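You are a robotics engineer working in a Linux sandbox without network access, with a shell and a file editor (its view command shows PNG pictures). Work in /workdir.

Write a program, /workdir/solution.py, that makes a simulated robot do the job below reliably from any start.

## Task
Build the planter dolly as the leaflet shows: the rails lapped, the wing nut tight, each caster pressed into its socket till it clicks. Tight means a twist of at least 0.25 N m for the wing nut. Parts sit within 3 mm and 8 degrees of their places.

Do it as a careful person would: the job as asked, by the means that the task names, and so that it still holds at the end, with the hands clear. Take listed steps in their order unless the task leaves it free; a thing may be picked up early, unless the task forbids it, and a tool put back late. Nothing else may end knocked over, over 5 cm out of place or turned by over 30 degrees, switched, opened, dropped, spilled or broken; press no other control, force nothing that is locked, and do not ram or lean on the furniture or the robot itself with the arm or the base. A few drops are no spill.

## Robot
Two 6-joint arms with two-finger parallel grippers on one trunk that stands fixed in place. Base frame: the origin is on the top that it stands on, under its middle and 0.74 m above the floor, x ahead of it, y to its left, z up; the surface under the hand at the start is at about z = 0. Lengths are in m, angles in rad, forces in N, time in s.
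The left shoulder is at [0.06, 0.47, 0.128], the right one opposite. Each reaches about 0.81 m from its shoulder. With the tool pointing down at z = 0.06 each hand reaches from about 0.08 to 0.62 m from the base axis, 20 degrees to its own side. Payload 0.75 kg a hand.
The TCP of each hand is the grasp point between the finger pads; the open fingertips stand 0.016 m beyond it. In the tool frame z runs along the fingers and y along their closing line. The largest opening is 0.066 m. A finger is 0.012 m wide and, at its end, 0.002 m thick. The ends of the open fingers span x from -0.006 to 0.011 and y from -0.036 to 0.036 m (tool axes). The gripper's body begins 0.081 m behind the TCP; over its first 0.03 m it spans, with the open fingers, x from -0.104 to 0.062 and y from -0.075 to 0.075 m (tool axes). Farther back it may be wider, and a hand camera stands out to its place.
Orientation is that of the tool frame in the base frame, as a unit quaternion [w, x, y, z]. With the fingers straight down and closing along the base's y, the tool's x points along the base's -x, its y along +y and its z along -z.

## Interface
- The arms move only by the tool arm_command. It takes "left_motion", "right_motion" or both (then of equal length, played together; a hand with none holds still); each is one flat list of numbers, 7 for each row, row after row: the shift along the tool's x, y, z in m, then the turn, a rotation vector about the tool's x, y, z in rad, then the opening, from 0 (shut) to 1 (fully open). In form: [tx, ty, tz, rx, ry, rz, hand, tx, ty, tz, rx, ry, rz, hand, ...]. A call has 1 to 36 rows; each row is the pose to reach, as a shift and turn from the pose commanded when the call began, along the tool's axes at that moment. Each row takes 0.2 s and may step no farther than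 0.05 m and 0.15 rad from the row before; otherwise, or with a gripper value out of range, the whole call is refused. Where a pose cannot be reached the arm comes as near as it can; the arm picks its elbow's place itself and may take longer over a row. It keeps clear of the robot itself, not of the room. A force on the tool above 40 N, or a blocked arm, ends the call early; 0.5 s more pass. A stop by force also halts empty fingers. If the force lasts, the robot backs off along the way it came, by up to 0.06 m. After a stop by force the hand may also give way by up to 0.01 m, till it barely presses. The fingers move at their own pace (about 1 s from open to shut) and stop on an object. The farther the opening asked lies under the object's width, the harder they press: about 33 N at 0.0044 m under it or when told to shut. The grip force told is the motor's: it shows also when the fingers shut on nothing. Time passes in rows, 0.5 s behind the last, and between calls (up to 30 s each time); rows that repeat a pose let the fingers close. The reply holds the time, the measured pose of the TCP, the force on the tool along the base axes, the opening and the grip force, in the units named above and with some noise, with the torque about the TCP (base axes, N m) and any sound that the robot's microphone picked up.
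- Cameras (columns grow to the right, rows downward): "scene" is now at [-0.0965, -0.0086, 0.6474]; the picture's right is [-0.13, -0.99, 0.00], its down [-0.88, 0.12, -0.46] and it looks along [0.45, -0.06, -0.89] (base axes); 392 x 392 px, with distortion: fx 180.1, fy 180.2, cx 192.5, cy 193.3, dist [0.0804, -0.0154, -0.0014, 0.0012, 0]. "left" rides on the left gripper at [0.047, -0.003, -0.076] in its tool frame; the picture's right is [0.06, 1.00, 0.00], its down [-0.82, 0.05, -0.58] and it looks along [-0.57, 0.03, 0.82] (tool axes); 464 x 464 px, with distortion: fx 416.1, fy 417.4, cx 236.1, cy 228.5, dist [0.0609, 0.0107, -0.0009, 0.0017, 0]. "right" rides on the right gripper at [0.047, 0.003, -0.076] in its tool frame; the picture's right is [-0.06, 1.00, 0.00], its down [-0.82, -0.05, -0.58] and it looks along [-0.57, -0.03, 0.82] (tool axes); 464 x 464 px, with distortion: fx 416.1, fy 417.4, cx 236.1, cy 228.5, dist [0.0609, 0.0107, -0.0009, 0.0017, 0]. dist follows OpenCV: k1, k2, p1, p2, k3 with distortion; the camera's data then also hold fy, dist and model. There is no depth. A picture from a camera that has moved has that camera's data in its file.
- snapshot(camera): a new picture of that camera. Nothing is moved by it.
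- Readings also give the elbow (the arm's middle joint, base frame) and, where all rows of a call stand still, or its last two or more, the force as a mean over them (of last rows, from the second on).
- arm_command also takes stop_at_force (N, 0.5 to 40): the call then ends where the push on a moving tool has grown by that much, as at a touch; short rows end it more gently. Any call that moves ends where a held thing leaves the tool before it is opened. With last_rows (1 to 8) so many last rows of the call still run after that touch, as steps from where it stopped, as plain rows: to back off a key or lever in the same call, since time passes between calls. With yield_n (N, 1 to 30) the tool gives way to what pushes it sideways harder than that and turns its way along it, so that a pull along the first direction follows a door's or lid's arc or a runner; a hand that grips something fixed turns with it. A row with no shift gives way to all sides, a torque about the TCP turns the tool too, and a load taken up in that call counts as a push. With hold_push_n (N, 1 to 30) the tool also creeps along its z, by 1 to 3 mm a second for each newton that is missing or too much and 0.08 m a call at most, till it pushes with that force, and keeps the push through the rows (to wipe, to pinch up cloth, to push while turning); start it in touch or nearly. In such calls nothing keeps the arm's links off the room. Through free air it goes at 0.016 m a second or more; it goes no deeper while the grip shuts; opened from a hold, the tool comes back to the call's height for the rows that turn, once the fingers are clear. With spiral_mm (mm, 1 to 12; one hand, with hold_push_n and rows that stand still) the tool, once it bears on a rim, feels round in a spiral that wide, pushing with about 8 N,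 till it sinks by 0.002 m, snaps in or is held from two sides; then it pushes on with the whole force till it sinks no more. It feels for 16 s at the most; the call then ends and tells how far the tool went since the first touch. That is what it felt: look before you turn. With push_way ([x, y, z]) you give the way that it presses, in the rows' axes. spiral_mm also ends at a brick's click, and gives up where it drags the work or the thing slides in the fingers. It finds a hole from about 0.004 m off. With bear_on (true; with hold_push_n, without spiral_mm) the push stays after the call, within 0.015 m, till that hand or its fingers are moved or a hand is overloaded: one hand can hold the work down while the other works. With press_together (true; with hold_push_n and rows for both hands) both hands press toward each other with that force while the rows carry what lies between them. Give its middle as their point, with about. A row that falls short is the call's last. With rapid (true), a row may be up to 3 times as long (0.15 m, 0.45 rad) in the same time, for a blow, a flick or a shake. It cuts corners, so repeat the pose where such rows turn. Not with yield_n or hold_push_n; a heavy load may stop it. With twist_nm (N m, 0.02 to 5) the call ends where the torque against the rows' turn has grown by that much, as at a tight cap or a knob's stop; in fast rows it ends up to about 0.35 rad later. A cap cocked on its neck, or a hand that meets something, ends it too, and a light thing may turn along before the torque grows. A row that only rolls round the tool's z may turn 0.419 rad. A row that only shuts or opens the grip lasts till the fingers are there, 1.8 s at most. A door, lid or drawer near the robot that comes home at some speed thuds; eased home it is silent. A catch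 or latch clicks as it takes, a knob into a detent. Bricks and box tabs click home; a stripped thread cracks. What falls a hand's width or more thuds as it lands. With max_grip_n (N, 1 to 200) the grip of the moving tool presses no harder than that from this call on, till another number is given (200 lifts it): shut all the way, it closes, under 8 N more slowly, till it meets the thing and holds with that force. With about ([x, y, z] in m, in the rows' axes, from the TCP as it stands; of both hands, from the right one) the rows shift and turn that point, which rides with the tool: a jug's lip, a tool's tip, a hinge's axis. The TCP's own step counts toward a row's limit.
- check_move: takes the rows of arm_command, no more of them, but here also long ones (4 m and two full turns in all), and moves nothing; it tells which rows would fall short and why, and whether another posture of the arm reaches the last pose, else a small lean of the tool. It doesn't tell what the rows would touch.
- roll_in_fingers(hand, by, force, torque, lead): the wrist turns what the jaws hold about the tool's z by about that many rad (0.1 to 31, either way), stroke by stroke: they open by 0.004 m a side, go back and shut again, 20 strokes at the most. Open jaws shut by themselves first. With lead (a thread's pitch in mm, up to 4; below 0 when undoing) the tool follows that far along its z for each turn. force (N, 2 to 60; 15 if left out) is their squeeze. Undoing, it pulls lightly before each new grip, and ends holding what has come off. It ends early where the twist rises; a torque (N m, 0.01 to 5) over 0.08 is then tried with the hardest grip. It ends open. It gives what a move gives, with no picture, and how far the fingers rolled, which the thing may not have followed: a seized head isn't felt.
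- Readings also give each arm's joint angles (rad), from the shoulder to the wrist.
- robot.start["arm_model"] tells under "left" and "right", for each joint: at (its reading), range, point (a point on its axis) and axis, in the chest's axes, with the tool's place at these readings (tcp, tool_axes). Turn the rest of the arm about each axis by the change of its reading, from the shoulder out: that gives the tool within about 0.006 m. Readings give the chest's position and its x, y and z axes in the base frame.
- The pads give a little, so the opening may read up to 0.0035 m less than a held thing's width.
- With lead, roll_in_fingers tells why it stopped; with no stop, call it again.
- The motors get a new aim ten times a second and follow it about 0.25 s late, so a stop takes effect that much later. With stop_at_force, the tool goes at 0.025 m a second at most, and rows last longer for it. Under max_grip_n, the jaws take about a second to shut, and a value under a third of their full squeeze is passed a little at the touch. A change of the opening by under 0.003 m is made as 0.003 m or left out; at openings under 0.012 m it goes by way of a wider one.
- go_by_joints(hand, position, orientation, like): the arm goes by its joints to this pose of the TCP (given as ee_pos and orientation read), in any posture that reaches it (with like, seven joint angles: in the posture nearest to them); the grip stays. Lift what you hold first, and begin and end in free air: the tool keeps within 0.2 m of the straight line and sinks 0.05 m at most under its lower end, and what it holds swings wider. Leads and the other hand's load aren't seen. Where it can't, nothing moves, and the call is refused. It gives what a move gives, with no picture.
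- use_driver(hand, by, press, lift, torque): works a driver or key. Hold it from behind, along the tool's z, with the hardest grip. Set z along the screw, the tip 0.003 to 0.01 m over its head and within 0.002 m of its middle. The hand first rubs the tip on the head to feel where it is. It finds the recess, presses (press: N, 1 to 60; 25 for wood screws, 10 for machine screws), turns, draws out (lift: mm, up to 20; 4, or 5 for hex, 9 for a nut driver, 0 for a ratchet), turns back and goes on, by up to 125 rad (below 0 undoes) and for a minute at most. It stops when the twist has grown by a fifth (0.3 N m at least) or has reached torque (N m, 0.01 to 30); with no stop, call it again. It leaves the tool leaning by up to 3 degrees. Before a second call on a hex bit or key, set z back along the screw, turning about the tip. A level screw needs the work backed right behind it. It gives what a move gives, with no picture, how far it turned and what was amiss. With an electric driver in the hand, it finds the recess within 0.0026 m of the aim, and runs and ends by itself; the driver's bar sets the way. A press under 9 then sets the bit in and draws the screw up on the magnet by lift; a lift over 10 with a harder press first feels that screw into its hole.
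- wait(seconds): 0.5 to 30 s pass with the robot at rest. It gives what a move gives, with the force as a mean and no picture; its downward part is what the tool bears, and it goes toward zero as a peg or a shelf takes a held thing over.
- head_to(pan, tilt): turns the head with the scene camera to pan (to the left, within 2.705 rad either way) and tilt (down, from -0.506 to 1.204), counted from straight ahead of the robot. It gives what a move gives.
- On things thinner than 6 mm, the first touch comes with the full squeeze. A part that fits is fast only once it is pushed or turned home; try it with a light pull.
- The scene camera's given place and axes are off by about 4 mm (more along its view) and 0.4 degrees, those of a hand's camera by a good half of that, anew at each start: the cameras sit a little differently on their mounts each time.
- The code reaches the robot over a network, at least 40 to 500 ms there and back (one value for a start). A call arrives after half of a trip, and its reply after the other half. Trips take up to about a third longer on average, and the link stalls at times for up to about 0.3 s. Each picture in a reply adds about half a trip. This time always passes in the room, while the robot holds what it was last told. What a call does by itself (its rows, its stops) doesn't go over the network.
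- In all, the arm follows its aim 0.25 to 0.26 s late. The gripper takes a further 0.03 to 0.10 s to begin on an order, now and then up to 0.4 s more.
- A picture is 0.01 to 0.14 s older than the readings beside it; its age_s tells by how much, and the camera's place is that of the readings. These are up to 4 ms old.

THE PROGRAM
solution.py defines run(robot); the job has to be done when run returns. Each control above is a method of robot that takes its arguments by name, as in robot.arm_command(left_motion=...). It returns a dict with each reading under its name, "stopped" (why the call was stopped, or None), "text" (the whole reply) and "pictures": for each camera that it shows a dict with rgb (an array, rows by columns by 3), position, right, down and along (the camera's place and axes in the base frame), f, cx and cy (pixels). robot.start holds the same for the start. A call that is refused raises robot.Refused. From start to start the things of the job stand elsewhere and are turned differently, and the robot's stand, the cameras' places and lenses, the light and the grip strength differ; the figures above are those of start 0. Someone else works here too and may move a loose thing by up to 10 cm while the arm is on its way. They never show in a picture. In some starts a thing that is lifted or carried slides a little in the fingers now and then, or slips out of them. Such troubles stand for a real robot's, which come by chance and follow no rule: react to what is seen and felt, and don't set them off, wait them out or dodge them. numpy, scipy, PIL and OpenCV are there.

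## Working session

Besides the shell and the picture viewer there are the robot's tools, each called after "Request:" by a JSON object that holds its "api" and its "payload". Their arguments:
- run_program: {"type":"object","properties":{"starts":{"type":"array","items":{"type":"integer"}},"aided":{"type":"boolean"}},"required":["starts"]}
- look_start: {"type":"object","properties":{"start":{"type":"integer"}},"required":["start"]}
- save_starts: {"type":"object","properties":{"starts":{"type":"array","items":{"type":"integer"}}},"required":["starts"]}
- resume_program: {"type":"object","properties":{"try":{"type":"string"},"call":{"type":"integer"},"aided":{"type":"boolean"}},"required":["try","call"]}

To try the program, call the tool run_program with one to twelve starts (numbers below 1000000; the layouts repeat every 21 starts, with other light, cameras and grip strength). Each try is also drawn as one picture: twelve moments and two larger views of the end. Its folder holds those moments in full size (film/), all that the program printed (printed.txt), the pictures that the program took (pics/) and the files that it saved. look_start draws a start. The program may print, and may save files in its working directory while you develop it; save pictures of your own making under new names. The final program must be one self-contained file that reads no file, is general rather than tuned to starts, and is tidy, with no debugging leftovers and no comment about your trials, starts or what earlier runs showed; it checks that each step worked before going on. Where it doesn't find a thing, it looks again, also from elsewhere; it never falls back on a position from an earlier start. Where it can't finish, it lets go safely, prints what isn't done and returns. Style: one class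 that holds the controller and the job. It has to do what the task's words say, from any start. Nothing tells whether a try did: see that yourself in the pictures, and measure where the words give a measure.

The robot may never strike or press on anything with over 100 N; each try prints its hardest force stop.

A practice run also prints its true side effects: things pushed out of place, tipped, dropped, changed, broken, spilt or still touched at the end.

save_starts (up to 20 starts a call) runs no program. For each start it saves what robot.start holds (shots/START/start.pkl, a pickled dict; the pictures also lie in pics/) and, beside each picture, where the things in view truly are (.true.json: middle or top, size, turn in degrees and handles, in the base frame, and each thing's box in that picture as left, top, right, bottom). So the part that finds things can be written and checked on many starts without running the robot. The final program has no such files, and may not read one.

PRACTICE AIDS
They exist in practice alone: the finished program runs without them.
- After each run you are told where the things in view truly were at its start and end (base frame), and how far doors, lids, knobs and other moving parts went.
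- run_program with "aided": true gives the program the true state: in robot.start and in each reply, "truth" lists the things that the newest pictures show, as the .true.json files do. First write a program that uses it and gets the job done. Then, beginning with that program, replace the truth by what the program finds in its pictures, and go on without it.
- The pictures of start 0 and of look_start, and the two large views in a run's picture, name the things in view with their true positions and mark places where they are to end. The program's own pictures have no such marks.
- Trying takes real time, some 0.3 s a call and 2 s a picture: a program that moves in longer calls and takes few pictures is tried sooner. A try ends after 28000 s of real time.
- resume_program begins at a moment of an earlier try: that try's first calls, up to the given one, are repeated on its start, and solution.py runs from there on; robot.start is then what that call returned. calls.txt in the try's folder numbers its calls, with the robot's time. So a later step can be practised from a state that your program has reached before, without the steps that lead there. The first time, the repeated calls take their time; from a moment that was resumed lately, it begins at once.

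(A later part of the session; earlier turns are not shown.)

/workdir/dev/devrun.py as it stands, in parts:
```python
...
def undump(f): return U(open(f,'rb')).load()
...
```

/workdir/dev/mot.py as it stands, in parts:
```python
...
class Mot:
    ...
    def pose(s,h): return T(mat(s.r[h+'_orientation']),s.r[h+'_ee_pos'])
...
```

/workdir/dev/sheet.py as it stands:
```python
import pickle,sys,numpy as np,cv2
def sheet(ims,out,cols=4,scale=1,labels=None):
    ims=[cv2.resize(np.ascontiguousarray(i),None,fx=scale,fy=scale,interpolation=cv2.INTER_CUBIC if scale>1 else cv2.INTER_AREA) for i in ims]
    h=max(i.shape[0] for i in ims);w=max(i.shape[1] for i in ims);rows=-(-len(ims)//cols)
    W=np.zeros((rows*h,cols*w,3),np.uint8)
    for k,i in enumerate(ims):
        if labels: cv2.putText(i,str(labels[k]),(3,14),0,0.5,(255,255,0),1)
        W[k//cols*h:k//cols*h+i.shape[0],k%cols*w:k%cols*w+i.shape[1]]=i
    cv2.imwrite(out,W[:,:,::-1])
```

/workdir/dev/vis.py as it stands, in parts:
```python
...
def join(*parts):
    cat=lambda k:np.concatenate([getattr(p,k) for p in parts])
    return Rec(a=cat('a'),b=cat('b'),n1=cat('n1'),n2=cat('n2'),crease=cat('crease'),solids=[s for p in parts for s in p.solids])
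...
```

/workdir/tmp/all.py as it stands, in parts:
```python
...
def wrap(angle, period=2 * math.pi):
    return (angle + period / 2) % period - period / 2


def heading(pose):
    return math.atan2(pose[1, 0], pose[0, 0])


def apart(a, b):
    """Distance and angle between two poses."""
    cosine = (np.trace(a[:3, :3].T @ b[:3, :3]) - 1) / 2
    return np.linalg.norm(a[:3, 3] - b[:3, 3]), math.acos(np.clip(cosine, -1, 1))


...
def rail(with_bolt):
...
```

```bash
cd /workdir; for s in 24 35; do echo == $s; cat runs/053_start$s/printed.txt; grep -v -E 'settle|feed|stroke' runs/053_start$s/detail.txt | cut -c1-260 | tail -32; done
```

```text
== 24
Setback: the socket is not where it was
Setback: there is no room to press the caster
Setback: there is no room to press the caster
Setback: there is no room to press the caster
Setback: there is no room to press the caster
Setback: there is no room to press the caster
Setback: there is no room to press the caster
Setback: there is no room to press the caster
Setback: there is no room to press the caster
Not fitted: 3 x caster
#1136 END t=2133 cpu=213
#578 insert caster 0 0 22.574 0.065
#580 CK  t=1055
#583 sighted caster score 0.41/0.37 0.996 [[1.1 1.  1.5] mm [-0.6  0.4 -0.3] deg]
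#594 press 10 [-0.06 -0.07  0.84] [-0.5  1.8 16. ] False False
#595 press 13 [-0.53 -1.05  0.75] [-0.6  0.8 17.9] False False
#596 press 16 [-0.96 -1.62 -0.12] [ 1.4  3.  20.9] True False
#597 CK  t=1078
#600 sighted caster score 0.48/0.41 0.989 [[-0.8 -0.4 -0.3] mm [-0.  -0.  -0.4] deg]
#607 shut right [[ 0.2 -0.4  0.1] mm [0.5 0.6 0.4] deg] 44.500
#610 held caster score 0.46/0.42 [[-0.1  0.1  0.3] mm [ 0.1 -0.3  0.4] deg]
#613 down right [[-0.2 -0.6  0.5] mm [-0.4  0.3  0.2] deg]
#618 sighted caster score 0.45/0.40 0.960 [[ 0.8 -1.8 -0.4] mm [ 0.  0. -0.] deg]
#624 shut right [[ 0.6 -0.6  0.5] mm [-0.3 -0.3  0.1] deg] 44.500
#627 held caster score 0.44/0.42 [[-0.2  0.1  1.5] mm [-1.  -0.7 -0.1] deg]
#627 sighted socket score 0.42/0.39 0.990 [[-0.3  0.3  0.1] mm [-0. -0. -0.] deg]
#647 insert caster 0 0 22.619 0.071
#649 CK  t=1149
#720 survey [('cro', [264, -3, 13]), ('bol', [265, -3, 20]), ('win', [265, -2, 38]), ('soc', [261, -128, 23]), ('soc', [389, -3, 23]), ('soc', [268, 122, 23]), ('soc', [139, -3, 23]), ('cas', [387, 7, 54]), ('cas', [264, -118, 54]), ('lea', [671, -38, 132]), (
#720 CK  t=1277
#789 survey [('cro', [265, -3, 13]), ('bol', [265, -3, 20]), ('win', [265, -1, 38]), ('soc', [261, -128, 23]), ('soc', [390, -3, 23]), ('soc', [268, 122, 23]), ('soc', [140, -3, 23]), ('cas', [387, 7, 54]), ('cas', [264, -117, 54]), ('lea', [670, -87, 133]), (
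#789 CK  t=1415
#858 survey [('cro', [265, -3, 13]), ('bol', [264, -3, 20]), ('win', [265, -1, 38]), ('soc', [261, -128, 23]), ('soc', [390, -3, 23]), ('soc', [268, 122, 23]), ('soc', [140, -3, 23]), ('cas', [387, 7, 54]), ('cas', [264, -118, 54]), ('lea', [672, -38, 132]), (
#858 CK  t=1556
#927 survey [('cro', [265, -3, 13]), ('bol', [265, -3, 20]), ('win', [266, -1, 38]), ('soc', [261, -128, 23]), ('soc', [390, -4, 23]), ('soc', [268, 122, 23]), ('soc', [140, -3, 23]), ('cas', [387, 7, 54]), ('cas', [265, -118, 54]), ('lea', [671, -38, 132]), (
#927 CK  t=1695
#996 survey [('cro', [265, -3, 13]), ('bol', [265, -3, 20]), ('win', [266, 0, 38]), ('soc', [262, -128, 23]), ('soc', [390, -4, 23]), ('soc', [268, 121, 23]), ('soc', [140, -3, 23]), ('cas', [387, 7, 54]), ('cas', [265, -118, 54]), ('lea', [671, -38, 132]), ('
#996 CK  t=1834
#1065 survey [('cro', [265, -3, 13]), ('bol', [265, -3, 20]), ('win', [266, 1, 38]), ('soc', [261, -128, 23]), ('soc', [390, -3, 23]), ('soc', [268, 122, 23]), ('soc', [140, -3, 23]), ('cas', [387, 7, 54]), ('cas', [264, -118, 54]), ('lea', [671, -31, 132]), (
#1065 CK  t=1973
#1134 survey [('cro', [265, -3, 13]), ('bol', [265, -3, 20]), ('win', [266, 2, 38]), ('soc', [261, -128, 23]), ('soc', [390, -4, 23]), ('soc', [268, 122, 23]), ('soc', [140, -3, 23]), ('cas', [387, 7, 54]), ('cas', [264, -118, 54]), ('lea', [671, -38, 132]), (
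#1134 CK  t=2112
#1136 END t=2133 cpu=213
== 35
Setback: there was no way to move the socket from where it lay
Setback: there is no room to press the caster
Setback: there is no room to press the caster
Setback: there is no room to press the caster
Setback: there is no room to press the caster
Setback: there is no room to press the caster
Setback: there is no room to press the caster
Setback: there is no room to press the caster
Setback: there is no room to press the caster
Not fitted: 1 x caster
#1193 END t=2388 cpu=150
#627 press 13 [-0.46 -0.08  0.33] [-1.2 -4.8 16.9] True False
#628 CK  t=1235
#631 sighted caster score 0.48/0.42 0.876 [[ 0.6  0.4 -0.2] mm [-0.   0.  -1.2] deg]
#636 shut right [[-0.2 -0.9  0. ] mm [-0.6  0.  -0.3] deg] 44.800
#639 held caster score 0.50/0.48 [[-0.3  0.   1. ] mm [-1.  -0.6 -0.5] deg]
#639 sighted socket score 0.53/0.50 0.990 [[-2.4  2.3  0.1] mm [ 0. -0. -0.] deg]
#657 insert caster 0 0 23.065 0.109
#659 CK  t=1283
#663 sighted caster score 0.48/0.43 0.994 [[-0.  -0.4  1.7] mm [-0.2 -0.2 -0.1] deg]
#674 press 10 [-1.38  2.78 -0.46] [ 2.8 -5.9 17. ] True False
#675 CK  t=1313
#679 sighted caster score 0.48/0.44 0.974 [[ 0.5 -0.2  0. ] mm [ 0.   0.  -2.3] deg]
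#685 shut right [[ 0.3  0.1 -0.1] mm [-0.1 -0.1  0.3] deg] 44.800
#688 held caster score 0.45/0.44 [[-0.3  0.   0.8] mm [-1.  -0.6 -0.5] deg]
#688 sighted socket score 0.44/0.40 0.991 [[2.4 1.2 0.2] mm [0. 0. 0.] deg]
#704 insert caster 0 0 23.167 0.215
#706 CK  t=1366
#777 survey [('cro', [311, -19, 13]), ('bol', [311, -19, 20]), ('soc', [297, 105, 23]), ('soc', [435, -6, 23]), ('soc', [187, -32, 23]), ('win', [310, -19, 37]), ('soc', [326, -143, 23]), ('cas', [178, -38, 54]), ('cas', [327, -133, 54]), ('cas', [293, 115, 54
#777 CK  t=1507
#846 survey [('cro', [312, -19, 13]), ('bol', [311, -19, 20]), ('soc', [297, 105, 23]), ('soc', [436, -7, 23]), ('soc', [187, -32, 23]), ('win', [310, -19, 37]), ('soc', [326, -143, 23]), ('cas', [179, -38, 54]), ('cas', [327, -133, 54]), ('cas', [293, 115, 54
#846 CK  t=1652
#915 survey [('cro', [311, -19, 13]), ('bol', [311, -19, 20]), ('soc', [297, 105, 23]), ('soc', [436, -7, 23]), ('soc', [187, -32, 23]), ('win', [309, -19, 37]), ('soc', [326, -144, 23]), ('cas', [178, -38, 54]), ('cas', [327, -133, 54]), ('cas', [293, 115, 54
#915 CK  t=1797
#984 survey [('cro', [311, -19, 13]), ('bol', [311, -19, 20]), ('soc', [297, 105, 23]), ('soc', [436, -6, 23]), ('soc', [187, -32, 23]), ('win', [309, -19, 37]), ('soc', [326, -144, 23]), ('cas', [178, -38, 54]), ('cas', [327, -133, 54]), ('cas', [293, 115, 54
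#984 CK  t=1942
#1053 survey [('cro', [311, -19, 13]), ('bol', [311, -19, 20]), ('soc', [297, 105, 23]), ('soc', [436, -6, 23]), ('soc', [187, -32, 23]), ('win', [308, -18, 37]), ('soc', [326, -143, 23]), ('cas', [178, -38, 54]), ('cas', [327, -132, 54]), ('cas', [293, 115, 5
#1053 CK  t=2086
#1122 survey [('cro', [311, -19, 13]), ('bol', [311, -19, 20]), ('soc', [297, 105, 23]), ('soc', [435, -7, 23]), ('soc', [187, -32, 23]), ('win', [308, -19, 37]), ('soc', [326, -144, 23]), ('cas', [178, -38, 54]), ('cas', [327, -133, 54]), ('cas', [293, 115, 5
#1122 CK  t=2230
#1191 survey [('cro', [311, -19, 13]), ('bol', [311, -19, 20]), ('soc', [297, 105, 23]), ('soc', [436, -7, 23]), ('soc', [187, -32, 23]), ('win', [307, -19, 37]), ('soc', [326, -144, 23]), ('cas', [178, -38, 54]), ('cas', [328, -133, 54]), ('cas', [293, 115, 5
#1191 CK  t=2374
#1193 END t=2388 cpu=150
```

View /workdir/runs/053_start31/film.png

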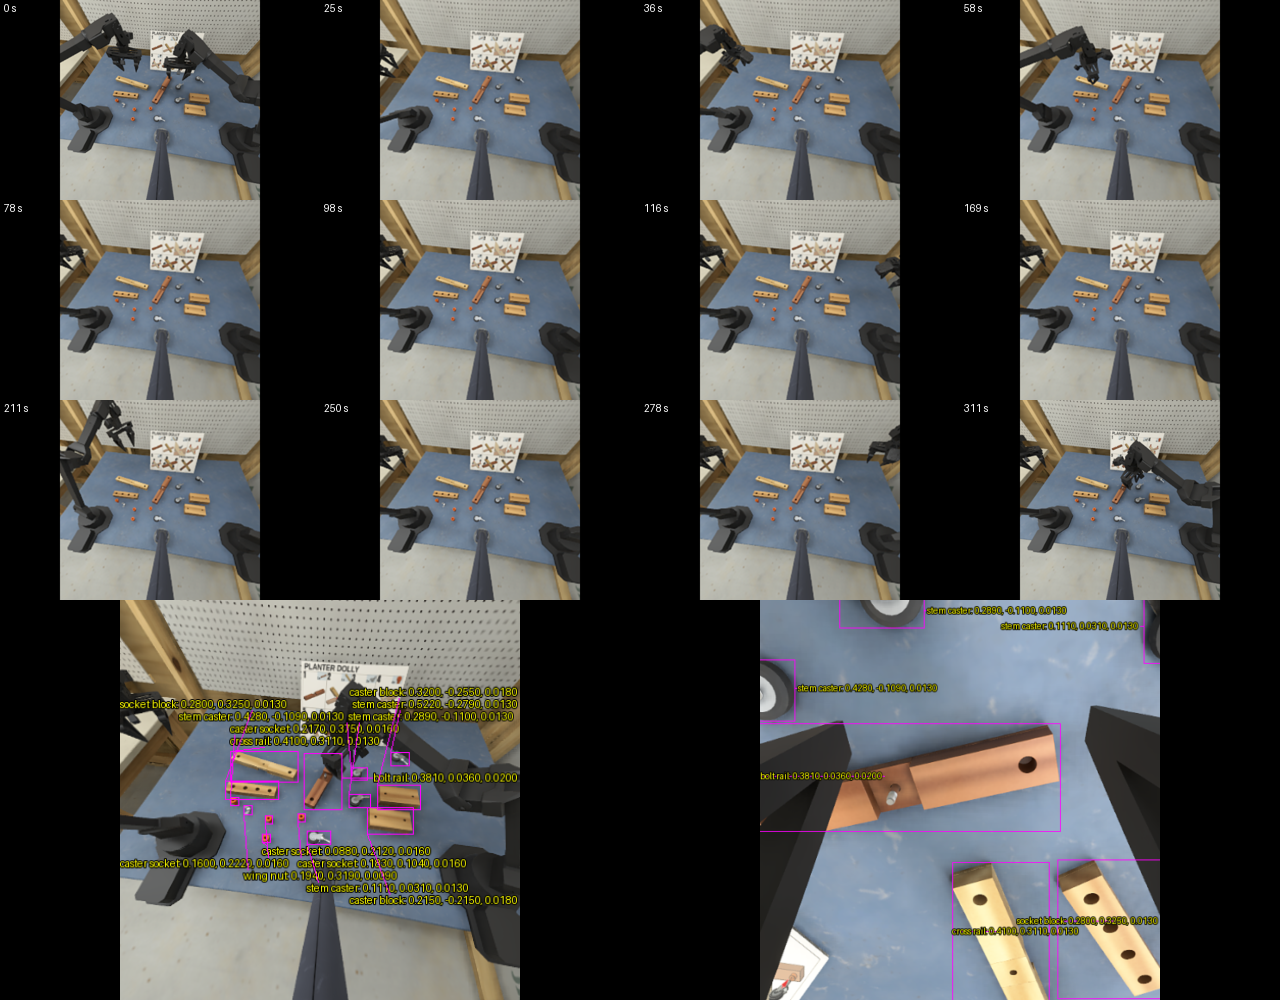

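Request:
{"api": "save_starts", "payload": {"starts": [31]}}

```text
shots/31: start.pkl, pics/000_scene.true.json, pics/000_right.true.json, pics/000_left.true.json
```

```bash
cd /workdir/dev; python3 j1.py 053_start31
```

```text
base (99.94140625, 163.30078125)
22 (299.78125, 299.5078125)
True 2.4414970874786377 (310.09765625, 356.44140625)
1 2.7134311199188232 (327.484375, 356.44140625)
6 6.015544176101685 (331.109375, 356.44140625)
9 8.497504949569702 (346.63671875, 356.44140625)
13 16.439754009246826 (348.56640625, 356.44140625)
14 19.315227508544922 (348.56640625, 356.44140625)
[('lea', [709, -20, 132]), ('bol', [382, 36, 20]), ('cas', [321, -254, 18]), ('cro', [411, 311, 13]), ('soc', [281, 326, 13]), ('cas', [216, -214, 18]), ('soc', [184, 105, 16]), ('soc', [161, 222, 16]), ('soc', [218, 376, 16]), ('cas', [290, -109, 14]), ('cas', [524, -279, 14]), ('cas', [112, 32, 14]), ('cas', [428, -109, 14]), ('win', [196, 320, 9])]
44 (496.35546875, 496.0546875)
True 7.038192987442017 (519.46484375, 609.484375)
1 7.5554351806640625 (540.41796875, 609.484375)
6 11.77234959602356 (544.55859375, 609.484375)
10 15.52193546295166 (505.2265625, 609.484375)
14 25.353041887283325 (507.69140625, 609.484375)
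15 29.188629865646362 (505.2265625, 609.484375)
[('lea', [709, -16, 133]), ('cas', [322, -254, 18]), ('cas', [216, -214, 18]), ('bol', [382, 37, 20]), ('soc', [281, 326, 14]), ('cro', [411, 312, 14]), ('soc', [89, 214, 15]), ('soc', [184, 106, 16]), ('soc', [161, 223, 15]), ('soc', [218, 376, 16]), ('cas', [429, -108, 14]), ('cas', [291, -108, 14]), ('cas', [112, 33, 14]), ('cas', [524, -277, 13]), ('win', [196, 321, 9])]
```

```bash
cd /workdir; grep -E 'survey' runs/053_start35/detail.txt | head -3; grep -v -E 'settle|feed|stroke|survey' runs/053_start35/detail.txt | cut -c1-200 | head -60; echo; grep -E 'survey' runs/053_start24/detail.txt | head -3
```

```text
#71 survey [('lea', [686, -66, 132]), ('cro', [203, 131, 13]), ('bol', [439, -18, 20]), ('soc', [281, 175, 13]), ('cas', [325, -405, 17]), ('cas', [220, -366, 18]), ('soc', [383, 261, 16]), ('soc', [134, 315, 16]), ('soc', [284, -84, 16]), ('soc', [375, 22, 16]), ('cas', [452, -304, 14]), ('cas', [136, -151, 14]), ('cas', [60, -281, 15]), ('cas', [462, -423, 13]), ('win', [97, 52, 9])]
#500 survey [('cro', [309, -23, 13]), ('bol', [310, -23, 20]), ('soc', [297, 101, 23]), ('soc', [434, -13, 23]), ('soc', [185, -34, 23]), ('win', [308, -23, 37]), ('lea', [685, -66, 132]), ('soc', [317, 188, 14]), ('cas', [326, -405, 17]), ('cas', [220, -366, 18]), ('soc', [289, -163, 16]), ('cas', [452, -304, 14]), ('cas', [135, -151, 14]), ('cas', [60, -281, 14]), ('cas', [462, -422, 13])]
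#777 survey [('cro', [311, -19, 13]), ('bol', [311, -19, 20]), ('soc', [297, 105, 23]), ('soc', [435, -6, 23]), ('soc', [187, -32, 23]), ('win', [310, -19, 37]), ('soc', [326, -143, 23]), ('cas', [178, -38, 54]), ('cas', [327, -133, 54]), ('cas', [293, 115, 54]), ('cas', [437, 4, 54]), ('lea', [685, -66, 132]), ('soc', [318, 189, 13]), ('cas', [325, -404, 17]), ('cas', [220, -366, 18])]
#71 CK  t=142
#74 sighted socket score 0.66/0.61 0.982 [[ 0.2 -0.2 -0. ] mm [-0. -0. -0.] deg]
#80 shut right [[ 0.5 -0.3  0.4] mm [-0.1 -0.   0.3] deg] 22.500
#83 held socket score 0.59/0.53 [[-0.1  0.   0.3] mm [-0.   0.1 -0. ] deg]
#86 down right [[-0.2  0.   0.5] mm [-0.1  0.1 -0.1] deg]
#91 sighted socket score 0.61/0.58 0.988 [[ 0.2 -0.1  0. ] mm [ 0. -0.  0.] deg]
#97 shut right [[-1.4 -0.5  0.2] mm [-0.1  0.   0.2] deg] 22.700
#100 held socket score 0.63/0.57 [[-0.6 -0.   1.1] mm [-0.2 -0.2  0. ] deg]
#104 down right [[-0.1 -0.3  0.4] mm [-0.1 -0.   0.1] deg]
#109 sighted bolt rail score 0.74/0.62 0.979 [[0.1 0.1 0.2] mm [ 0.  -0.  -0.2] deg]
#114 shut right [[-0.2 -0.1 -0.4] mm [ 0.2  0.3 -0. ] deg] 44.600
#117 held bolt rail score 0.67/0.48 [[-0.7 -0.   0.5] mm [ 0.1 -0.  -0.1] deg]
#121 down right [[-0.3 -1.  -0.5] mm [-0.2  0.1 -0.3] deg]
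#123 CK  t=241
#127 sighted cross rail score 0.85/0.81 0.998 [[-0.1 -0.3 -0.5] mm [-0.   0.   0.1] deg]
#133 shut left [[0.4 0.6 0.2] mm [0.3 0.2 0.4] deg] 44.600
#136 held cross rail score 0.75/0.70 [[0.4 0.1 0.9] mm [ 0.1 -0.4  0.1] deg]
#136 sighted bolt rail score 0.70/0.64 0.919 [[-0.5  0.2 -0.4] mm [-0.   0.  -0.3] deg]
#152 wiggle [312.97 -32.15  48.93] 49.505 [-1.   0.4 11. ]
#153 wiggle [312.75 -31.55  48.37] 49.505 [-1.1  2.3 10.1]
#154 wiggle [311.54 -30.75  47.61] 49.505 [-4.8  8.8  7.4]
#155 wiggle [311.33 -30.45  47.42] 49.505 [ 3.6 -8.3 12.6]
#156 insert cross rail 0 0 16.133 -0.441
#158 CK  t=301
#162 sighted lapped rails score 0.64/0.55 0.896 [[-0.1  2.2 -0.9] mm [-0.5 -0.9 -0.5] deg]
#175 press 7 [ 0.08 -0.05  0.84] [-2.5 -2.5 12.6] False False
#176 CK  t=331
#180 sighted wing nut score 0.54/0.51 0.851 [[-0.8 -0.1 -0.3] mm [-0.  -0.   0.1] deg]
#185 shut left [[ 0.  -1.8  0.6] mm [-0.2 -0.1 -0.2] deg] 39.600
#188 held wing nut score 0.55/0.44 [[0.5 0.1 0.4] mm [-1.8 -0.5  1. ] deg]
#191 down left [[ 0.5 -0.3  0.4] mm [ 0.1 -0.2 -0.3] deg]
#196 sighted wing nut score 0.59/0.56 0.983 [[-0.2  0.3  0.1] mm [-0.  -0.  -0.9] deg]
#203 shut left [[ 0.   1.4 -0.1] mm [ 0.1 -0.1  0.2] deg] 16.700
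#206 held wing nut score 0.56/0.48 [[ 0.1  0.1 -0.5] mm [-0.6 -1.3 -0.2] deg]
#206 sighted bolt rail score 0.72/0.69 0.925 [[-0.7  2.9 -0.3] mm [ 0.  -0.  -0.8] deg]
#218 insert wing nut 0 0 6.349 -0.252
#218 CK  t=399
#224 sighted lapped rails score 0.69/0.62 0.998 [[-1.   0.6 -0.1] mm [-0.  -0.   0.7] deg]
#224 sighted wing nut score 0.55/0.50 0.996 [[ 0.   0.1 -0.1] mm [-0. -0.  0.] deg]
#229 shut left [[-0.1 -0.8 -0.7] mm [ 0.1 -0.4  0.7] deg] 16.700
#235 sighted lapped rails score 0.68/0.62 0.998 [[-0.3 -0.1 -0.2] mm [-0.  -0.1 -0. ] deg]
#235 sighted wing nut score 0.54/0.49 0.995 [[-0.2 -0.2  0. ] mm [-0.  -0.   0.5] deg]
#239 shut left [[ 0.5  0.2 -0.9] mm [-0.4  0.1  0.5] deg] 16.700
#245 sighted lapped rails score 0.67/0.66 0.999 [[-0.7  1.1 -0.3] mm [-0.1 -0.1 -0.5] deg]
#245 sighted wing nut score 0.54/0.48 0.991 [[0.2 0.5 0. ] mm [-0.  -0.   0.6] deg]
#246 shut left [[-0.6  0.5 -0.4] mm [-0.  -0.  -0.3] deg] 16.700
#252 sighted lapped rails score 0.65/0.62 0.999 [[-0.3  0.9 -0.3] mm [-0.1 -0.1  0.1] deg]
#252 sighted wing nut score 0.54/0.48 0.995 [[0.2 0.4 0. ] mm [-0.  -0.   0.1] deg]
#253 shut left [[-0.2 -0.5 -1.5] mm [-0.  -0.4  0.3] deg] 16.700
#259 sighted lapped rails score 0.72/0.71 0.999 [[-0.4  0.3 -0.5] mm [-0.  -0.1 -0.1] deg]
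#259 sighted wing nut score 0.55/0.48 0.991 [[-0.2 -0.2 -0.2] mm [-0.  -0.   0.4] deg]
#262 shut left [[0.  0.3 2.1] mm [-0.2  0.1 -0. ] deg] 16.700
#268 sighted lapped rails score 0.71/0.68 0.999 [[ 0.2 -0.1 -0.5] mm [-0.  -0.1  0. ] deg]
#268 sighted wing nut score 0.56/0.50 0.995 [[ 0.1  0.2 -0.1] mm [-0.  -0.   0.9] deg]
#269 shut left [[-0.2  0.2 -2.8] mm [ 0.1 -0.7  0.8] deg] 16.700
#275 sighted lapped rails score 0.70/0.65 0.999 [[-0.6  0.1 -0.6] mm [-0.  -0.1 -0. ] deg]
#275 sighted wing nut score 0.57/0.53 0.992 [[ 0.1  0.2 -0. ] mm [-0. -0.  3.] deg]
#277 shut left [[0.1 0.4 0.5] mm [-0.2  0.2  3.3] deg] 16.700
#285 sighted lapped rails score 0.71/0.68 0.992 [[ 0.9 -0.8 -0.5] mm [-0. -0.  0.] deg]
#285 sighted wing nut score 0.59/0.56 0.996 [[-0.2 -0.1  0. ] mm [-0.  -0.  10.8] deg]

#71 survey [('lea', [670, -94, 133]), ('cro', [438, 336, 13]), ('bol', [407, -65, 20]), ('soc', [279, 321, 13]), ('cas', [316, -260, 18]), ('cas', [212, -218, 18]), ('soc', [493, 77, 16]), ('soc', [199, 343, 16]), ('soc', [176, 1, 16]), ('soc', [236, 109, 16]), ('cas', [268, -51, 14]), ('cas', [315, -369, 14]), ('cas', [154, -343, 14]), ('cas', [228, -336, 14]), ('win', [92, 209, 9])]
#389 survey [('cro', [262, 2, 13]), ('bol', [262, 3, 20]), ('win', [262, 3, 38]), ('lea', [671, -38, 132]), ('cas', [204, -219, 18]), ('soc', [279, 321, 12]), ('cas', [317, -259, 18]), ('soc', [198, 343, 16]), ('soc', [302, 121, 16]), ('soc', [493, 76, 16]), ('soc', [171, 39, 16]), ('cas', [461, -335, 14]), ('cas', [154, -343, 14]), ('cas', [316, -369, 13]), ('cas', [228, -336, 13])]
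#720 survey [('cro', [264, -3, 13]), ('bol', [265, -3, 20]), ('win', [265, -2, 38]), ('soc', [261, -128, 23]), ('soc', [389, -3, 23]), ('soc', [268, 122, 23]), ('soc', [139, -3, 23]), ('cas', [387, 7, 54]), ('cas', [264, -118, 54]), ('lea', [671, -38, 132]), ('soc', [279, 321, 13]), ('cas', [204, -219, 18]), ('cas', [316, -259, 17]), ('cas', [461, -335, 13]), ('cas', [316, -369, 13])]
```

View /workdir/runs/053_start35/film.png

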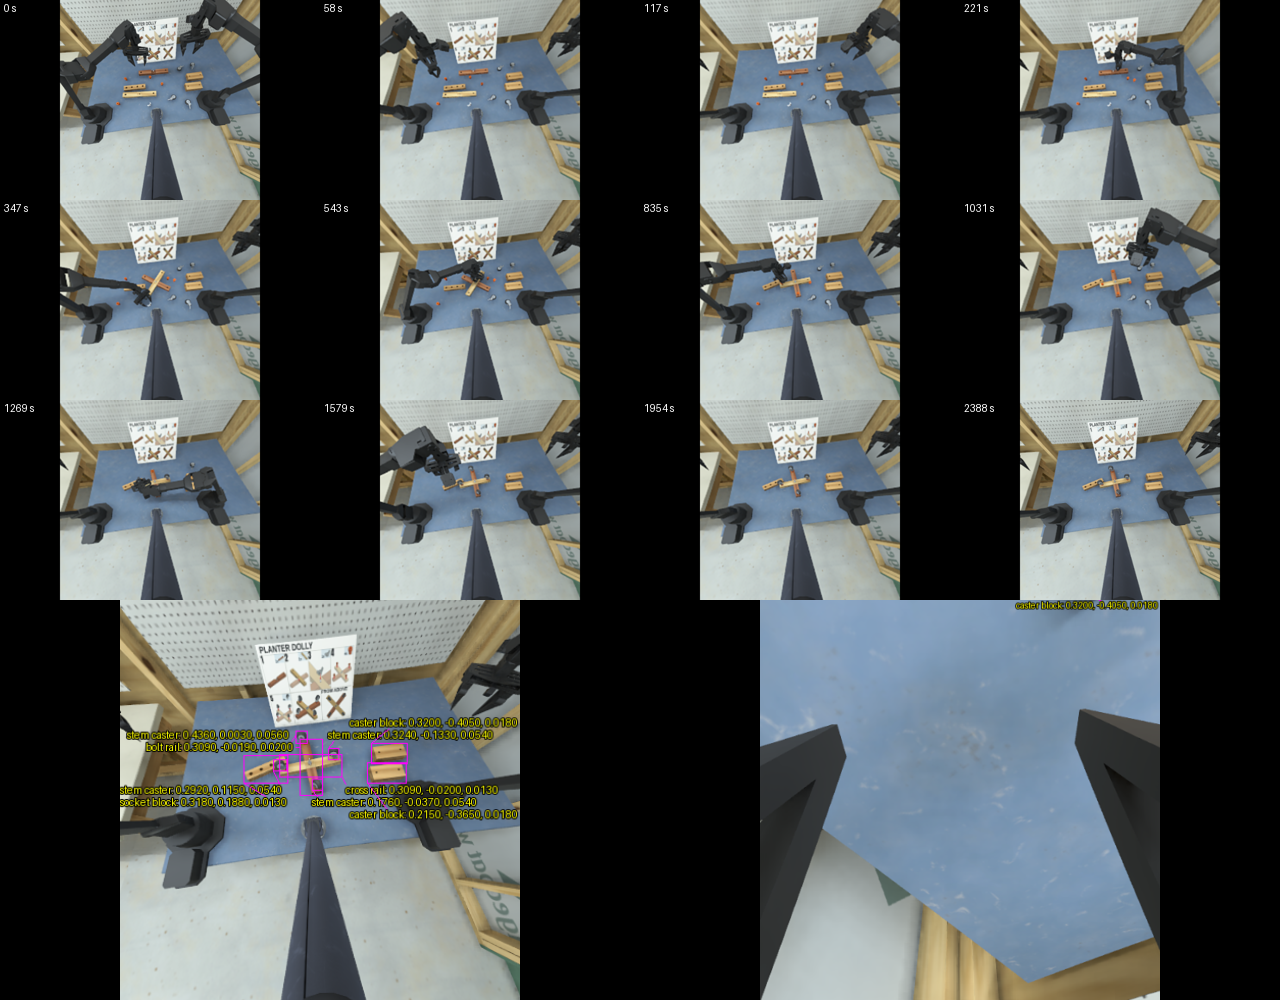

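```bash
cd /workdir; grep -E 'stroke|sighted lapped' runs/053_start35/detail.txt | cut -c1-200 | sed -n 1,120p
```

```text
#162 sighted lapped rails score 0.64/0.55 0.896 [[-0.1  2.2 -0.9] mm [-0.5 -0.9 -0.5] deg]
#219 stroke 2.586 [308.59 -28.21  54.57] 33.304 -0.040 16.900
#224 sighted lapped rails score 0.69/0.62 0.998 [[-1.   0.6 -0.1] mm [-0.  -0.   0.7] deg]
#230 stroke 2.582 [307.26 -27.51  55.52] 32.652 0.000 16.700
#235 sighted lapped rails score 0.68/0.62 0.998 [[-0.3 -0.1 -0.2] mm [-0.  -0.1 -0. ] deg]
#240 stroke 2.588 [307.74 -26.11  54.96] 32.038 -0.020 16.700
#245 sighted lapped rails score 0.67/0.66 0.999 [[-0.7  1.1 -0.3] mm [-0.1 -0.1 -0.5] deg]
#247 stroke 2.588 [306.33 -24.92  53.89] 31.427 0.000 16.700
#252 sighted lapped rails score 0.65/0.62 0.999 [[-0.3  0.9 -0.3] mm [-0.1 -0.1  0.1] deg]
#254 stroke 2.590 [305.74 -25.21  54.35] 30.812 0.020 16.700
#259 sighted lapped rails score 0.72/0.71 0.999 [[-0.4  0.3 -0.5] mm [-0.  -0.1 -0.1] deg]
#263 stroke 2.598 [305.83 -24.5   50.36] 30.064 -0.050 16.700
#268 sighted lapped rails score 0.71/0.68 0.999 [[ 0.2 -0.1 -0.5] mm [-0.  -0.1  0. ] deg]
#270 stroke 2.587 [305.31 -23.82  53.34] 29.380 0.000 16.700
#275 sighted lapped rails score 0.70/0.65 0.999 [[-0.6  0.1 -0.6] mm [-0.  -0.1 -0. ] deg]
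#278 stroke 1.044 [306.64 -26.1   49.31] 29.039 -0.020 16.400
#279 stroke 2.599 [306.44 -25.3   49.  ] 28.730 0.000 16.400
#285 sighted lapped rails score 0.71/0.68 0.992 [[ 0.9 -0.8 -0.5] mm [-0. -0.  0.] deg]
#288 stroke 1.014 [305.73 -26.21  50.5 ] 28.428 -0.010 16.400
#289 stroke 2.592 [305.41 -24.32  50.17] 28.114 -0.050 16.400
#294 sighted lapped rails score 0.64/0.55 0.996 [[-0.9  0.7  0.2] mm [-0. -0. -0.] deg]
#297 stroke 0.877 [305.73 -24.8   48.25] 27.962 0.010 16.700
#298 stroke 2.502 [305.54 -24.8   47.74] 27.639 -0.030 16.400
#299 stroke 2.595 [305.54 -24.9   47.64] 27.621 -0.010 16.400
#305 sighted lapped rails score 0.70/0.69 0.996 [[-1.1  1.  -0.3] mm [-0.1 -0.1 -0.1] deg]
#307 stroke 0.982 [304.25 -25.31  49.72] 27.278 -0.020 16.400
#308 stroke 2.589 [304.05 -23.3   49.16] 26.958 0.020 16.400
#313 sighted lapped rails score 0.66/0.65 0.996 [[ 0.1 -0.1 -0.4] mm [-0.1 -0.1  0. ] deg]
#316 stroke 0.921 [304.45 -25.71  48.33] 26.711 -0.010 16.400
#317 stroke 2.547 [303.93 -23.71  47.87] 26.387 -0.050 16.400
#318 stroke 2.596 [303.94 -23.6   47.87] 26.378 -0.010 16.400
#324 sighted lapped rails score 0.73/0.68 0.997 [[-0.3 -0.1 -0.3] mm [-0.1 -0.1 -0. ] deg]
#328 stroke 0.923 [306.02 -22.89  44.4 ] 26.047 0.000 16.400
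#329 stroke 2.511 [307.91 -23.28  43.99] 26.000 0.540 16.600
#330 stroke 2.542 [308.   -23.18  43.89] 26.000 0.800 16.700
```

```bash
cd /workdir; awk '/^#328 /,/^#332 /' runs/053_start35/replies.txt | grep -E '^#|left_(moment|contact|ee_pos|joint)|stopp|twist|time_s|ended' | cut -c1-220; cd dev; cat > j2.py <<'E'
from rp import *
for run in sorted(glob.glob('/workdir/runs/04[5-9]_*')+glob.glob('/workdir/runs/05[3-9]_*')):
    cks=sorted(glob.glob(run+'/ck*.pkl'),key=lambda f:int(f.split('ck')[-1][:-4]))
    prev=None
    for f in cks:
        try: d=undump(f)
        except Exception as e: continue
        nut=[i for i in d['things'] if i.kind is NUT];rail=[i for i in d['things'] if i.kind is BOLT_RAIL]
        if not nut: continue
        if nut[0].built and not nut[0].done and prev is None: prev=rail[0].pose.copy()
        if nut[0].done and prev is not None:
            L=[l.split() for l in open(run+'/detail.txt') if ' stroke ' in l]
            last=[]
            for l in L[::-1]:
                last.append('%s:%s/%s'%(l[2][:4],l[-3][:4],l[-2][:5]))
                if len(last)>6: break
            print(run[-11:],'turn %.0f'%(wrap(heading(rail[0].pose)-heading(prev))/DEG),'shift %.0f'%(1000*apart(prev,rail[0].pose)[0]),' '.join(last[::-1]));break
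E
python3 j2.py
```

```text
#328 arm_command [30] {'twist_nm': 0.12}
time_s: 727.7
left_ee_pos: [0.3009, -0.0284, 0.0456]
left_contact_force: [-4.1, 10.5, 8.2]
left_moment: [-0.21, -0.25, 0.08]
left_joint angles: [1.121, 0.789, 0.0, 0.956, 0.0, 1.379, -0.923]
#329 arm_command [29] {'twist_nm': 0.12}
time_s: 734.2
left_ee_pos: [0.3028, -0.0288, 0.0452]
left_contact_force: [-1.4, 3.9, 11.2]
left_moment: [-0.45, -0.29, 0.62]
left_joint angles: [1.117, 0.789, 0.0, 0.955, 0.0, 1.375, -2.513]
#330 arm_command [5] {}
time_s: 736.0
left_ee_pos: [0.3029, -0.0287, 0.0451]
left_contact_force: [0.9, -4.2, 20.9]
left_moment: [-0.13, -0.29, 0.88]
left_joint angles: [1.117, 0.789, 0.0, 0.956, 0.002, 1.375, -2.541]
#331 arm_command [3] {}
time_s: 737.3
left_ee_pos: [0.3029, -0.0287, 0.0453]
left_contact_force: [-4.2, 8.9, -4.7]
left_moment: [-0.08, -0.12, 0.11]
left_joint angles: [1.115, 0.789, 0.0, 0.958, 0.005, 1.372, -2.543]
#332 arm_command [1] {}
045_start10 turn -19 shift 6 1.06:27.2/0.010 2.60:26.9/-0.05 1.03:26.7/-0.07 2.59:26.4/-0.04 0.82:26.2/0.020 2.40:26.0/0.570 2.46:26.0/0.460
045_start11 turn -2 shift 4 0.86:26.5/0.080 1.06:26.4/-0.18 1.07:26.4/0.230 1.12:26.4/0.290 1.16:26.4/0.325 1.22:26.4/0.430 1.25:26.4/0.405
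045_start12 turn -3 shift 4 2.59:26.7/0.050 1.03:26.2/-0.03 2.60:26.0/-0.00 1.05:26.1/-0.01 2.12:26.0/0.225 2.13:26.0/0.590 2.16:26.0/0.830
045_start16 turn -2 shift 4 2.59:27.7/-0.03 1.05:27.4/0.020 2.59:27.1/-0.01 1.06:26.8/-0.02 2.58:26.5/0.010 1.01:26.0/0.500 1.06:26.0/0.410
045_start17 turn -4 shift 1 2.60:26.7/-0.03 1.06:26.4/-0.02 2.59:26.1/0.040 1.03:26.0/0.450 1.08:26.0/0.260 1.12:26.0/0.490 1.16:26.0/0.760
047_start18 turn -13 shift 3 1.07:26.7/0.010 2.59:26.4/0.010 1.06:26.3/-0.02 2.59:26.0/-0.01 1.04:26.0/0.310 1.07:26.0/0.510 1.12:26.0/0.540
048_start10 turn -19 shift 4 1.05:27.1/0.020 2.60:26.8/0.010 0.83:26.5/-0.04 2.45:26.2/-0.04 2.60:26.2/-0.00 0.98:26.0/0.690 1.04:26.0/0.690
048_start11 turn -2 shift 7 1.07:26.0/0.240 1.12:26.0/0.240 1.16:26.0/0.370 1.20:26.0/0.410 1.26:26.0/0.375 1.31:26.0/0.470 1.35:26.0/0.430
048_start14 turn -2 shift 4 1.08:26.5/-0.02 2.59:26.2/0.000 1.05:26.0/0.110 1.37:26.0/-0.17 1.38:26.0/0.310 1.42:26.0/0.570 1.46:26.0/0.580
048_start18 turn -1 shift 1 2.60:26.8/-0.02 1.05:26.4/0.030 2.38:26.1/-0.26 2.39:26.1/0.200 2.43:26.1/0.360 2.48:26.1/0.410 2.52:26.1/0.475
/048_start8 turn -2 shift 6 2.59:26.0/0.000 0.80:26.0/0.090 1.05:26.0/-0.18 1.07:26.0/0.190 1.11:26.0/0.330 1.15:26.0/0.420 1.20:26.0/0.435
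053_start22 turn -7 shift 3 2.59:26.8/-0.02 1.04:26.3/0.000 2.60:26.0/-0.03 1.05:26.0/0.040 2.58:26.0/0.250 2.60:26.0/0.550 2.65:26.0/0.680
053_start24 turn -43 shift 3 1.06:27.7/0.000 2.59:27.4/0.040 1.06:27.0/0.040 2.60:26.7/0.010 1.07:26.4/0.000 2.55:26.1/0.630 2.60:26.1/0.650
053_start26 turn -12 shift 3 2.60:26.6/0.010 0.89:26.2/0.020 2.50:26.0/0.040 2.60:26.0/0.080 0.98:26.0/0.360 1.02:26.0/0.480 1.06:26.0/0.600
053_start28 turn -3 shift 2 2.59:26.8/-0.01 1.05:26.3/0.230 1.09:26.3/0.290 1.14:26.3/0.310 1.19:26.3/0.370 1.24:26.3/0.440 1.29:26.3/0.420
053_start29 turn 12 shift 2 2.60:26.8/-0.04 1.04:26.4/0.010 2.59:26.1/0.050 1.03:26.0/0.125 2.59:26.0/0.280 2.62:26.0/0.590 2.67:26.0/0.700
053_start30 turn -17 shift 3 2.45:27.2/0.000 2.60:27.2/0.030 1.06:26.9/0.000 2.59:26.6/-0.02 1.02:26.1/0.390 1.04:26.1/0.980 1.09:26.1/1.010
053_start32 turn -1 shift 2 1.06:27.6/0.000 2.60:27.3/-0.02 1.02:27.1/-0.06 2.59:26.8/0.040 1.04:26.5/0.230 1.08:26.5/0.420 1.12:26.5/0.410
053_start33 turn -31 shift 3 2.59:28.1/0.000 1.05:27.7/0.020 2.60:27.4/-0.02 1.06:27.1/-0.00 2.59:26.8/0.030 1.05:26.8/0.470 1.06:26.7/0.980
053_start34 turn -8 shift 8 2.59:27.1/0.030 1.05:26.7/-0.01 2.60:26.3/0.020 1.06:26.0/0.050 2.59:26.0/0.030 1.00:26.0/0.650 1.05:26.0/0.680
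053_start35 turn 43 shift 4 2.58:26.9/0.020 0.92:26.7/-0.01 2.54:26.3/-0.05 2.59:26.3/-0.01 0.92:26.0/0.000 2.51:26.0/0.540 2.54:26.0/0.800
053_start36 turn -25 shift 9 2.44:26.5/-0.02 2.59:26.5/0.000 1.03:26.0/0.010 2.33:26.0/-0.29 2.33:26.0/0.200 0.74:26.0/0.470 0.77:26.0/0.880
```

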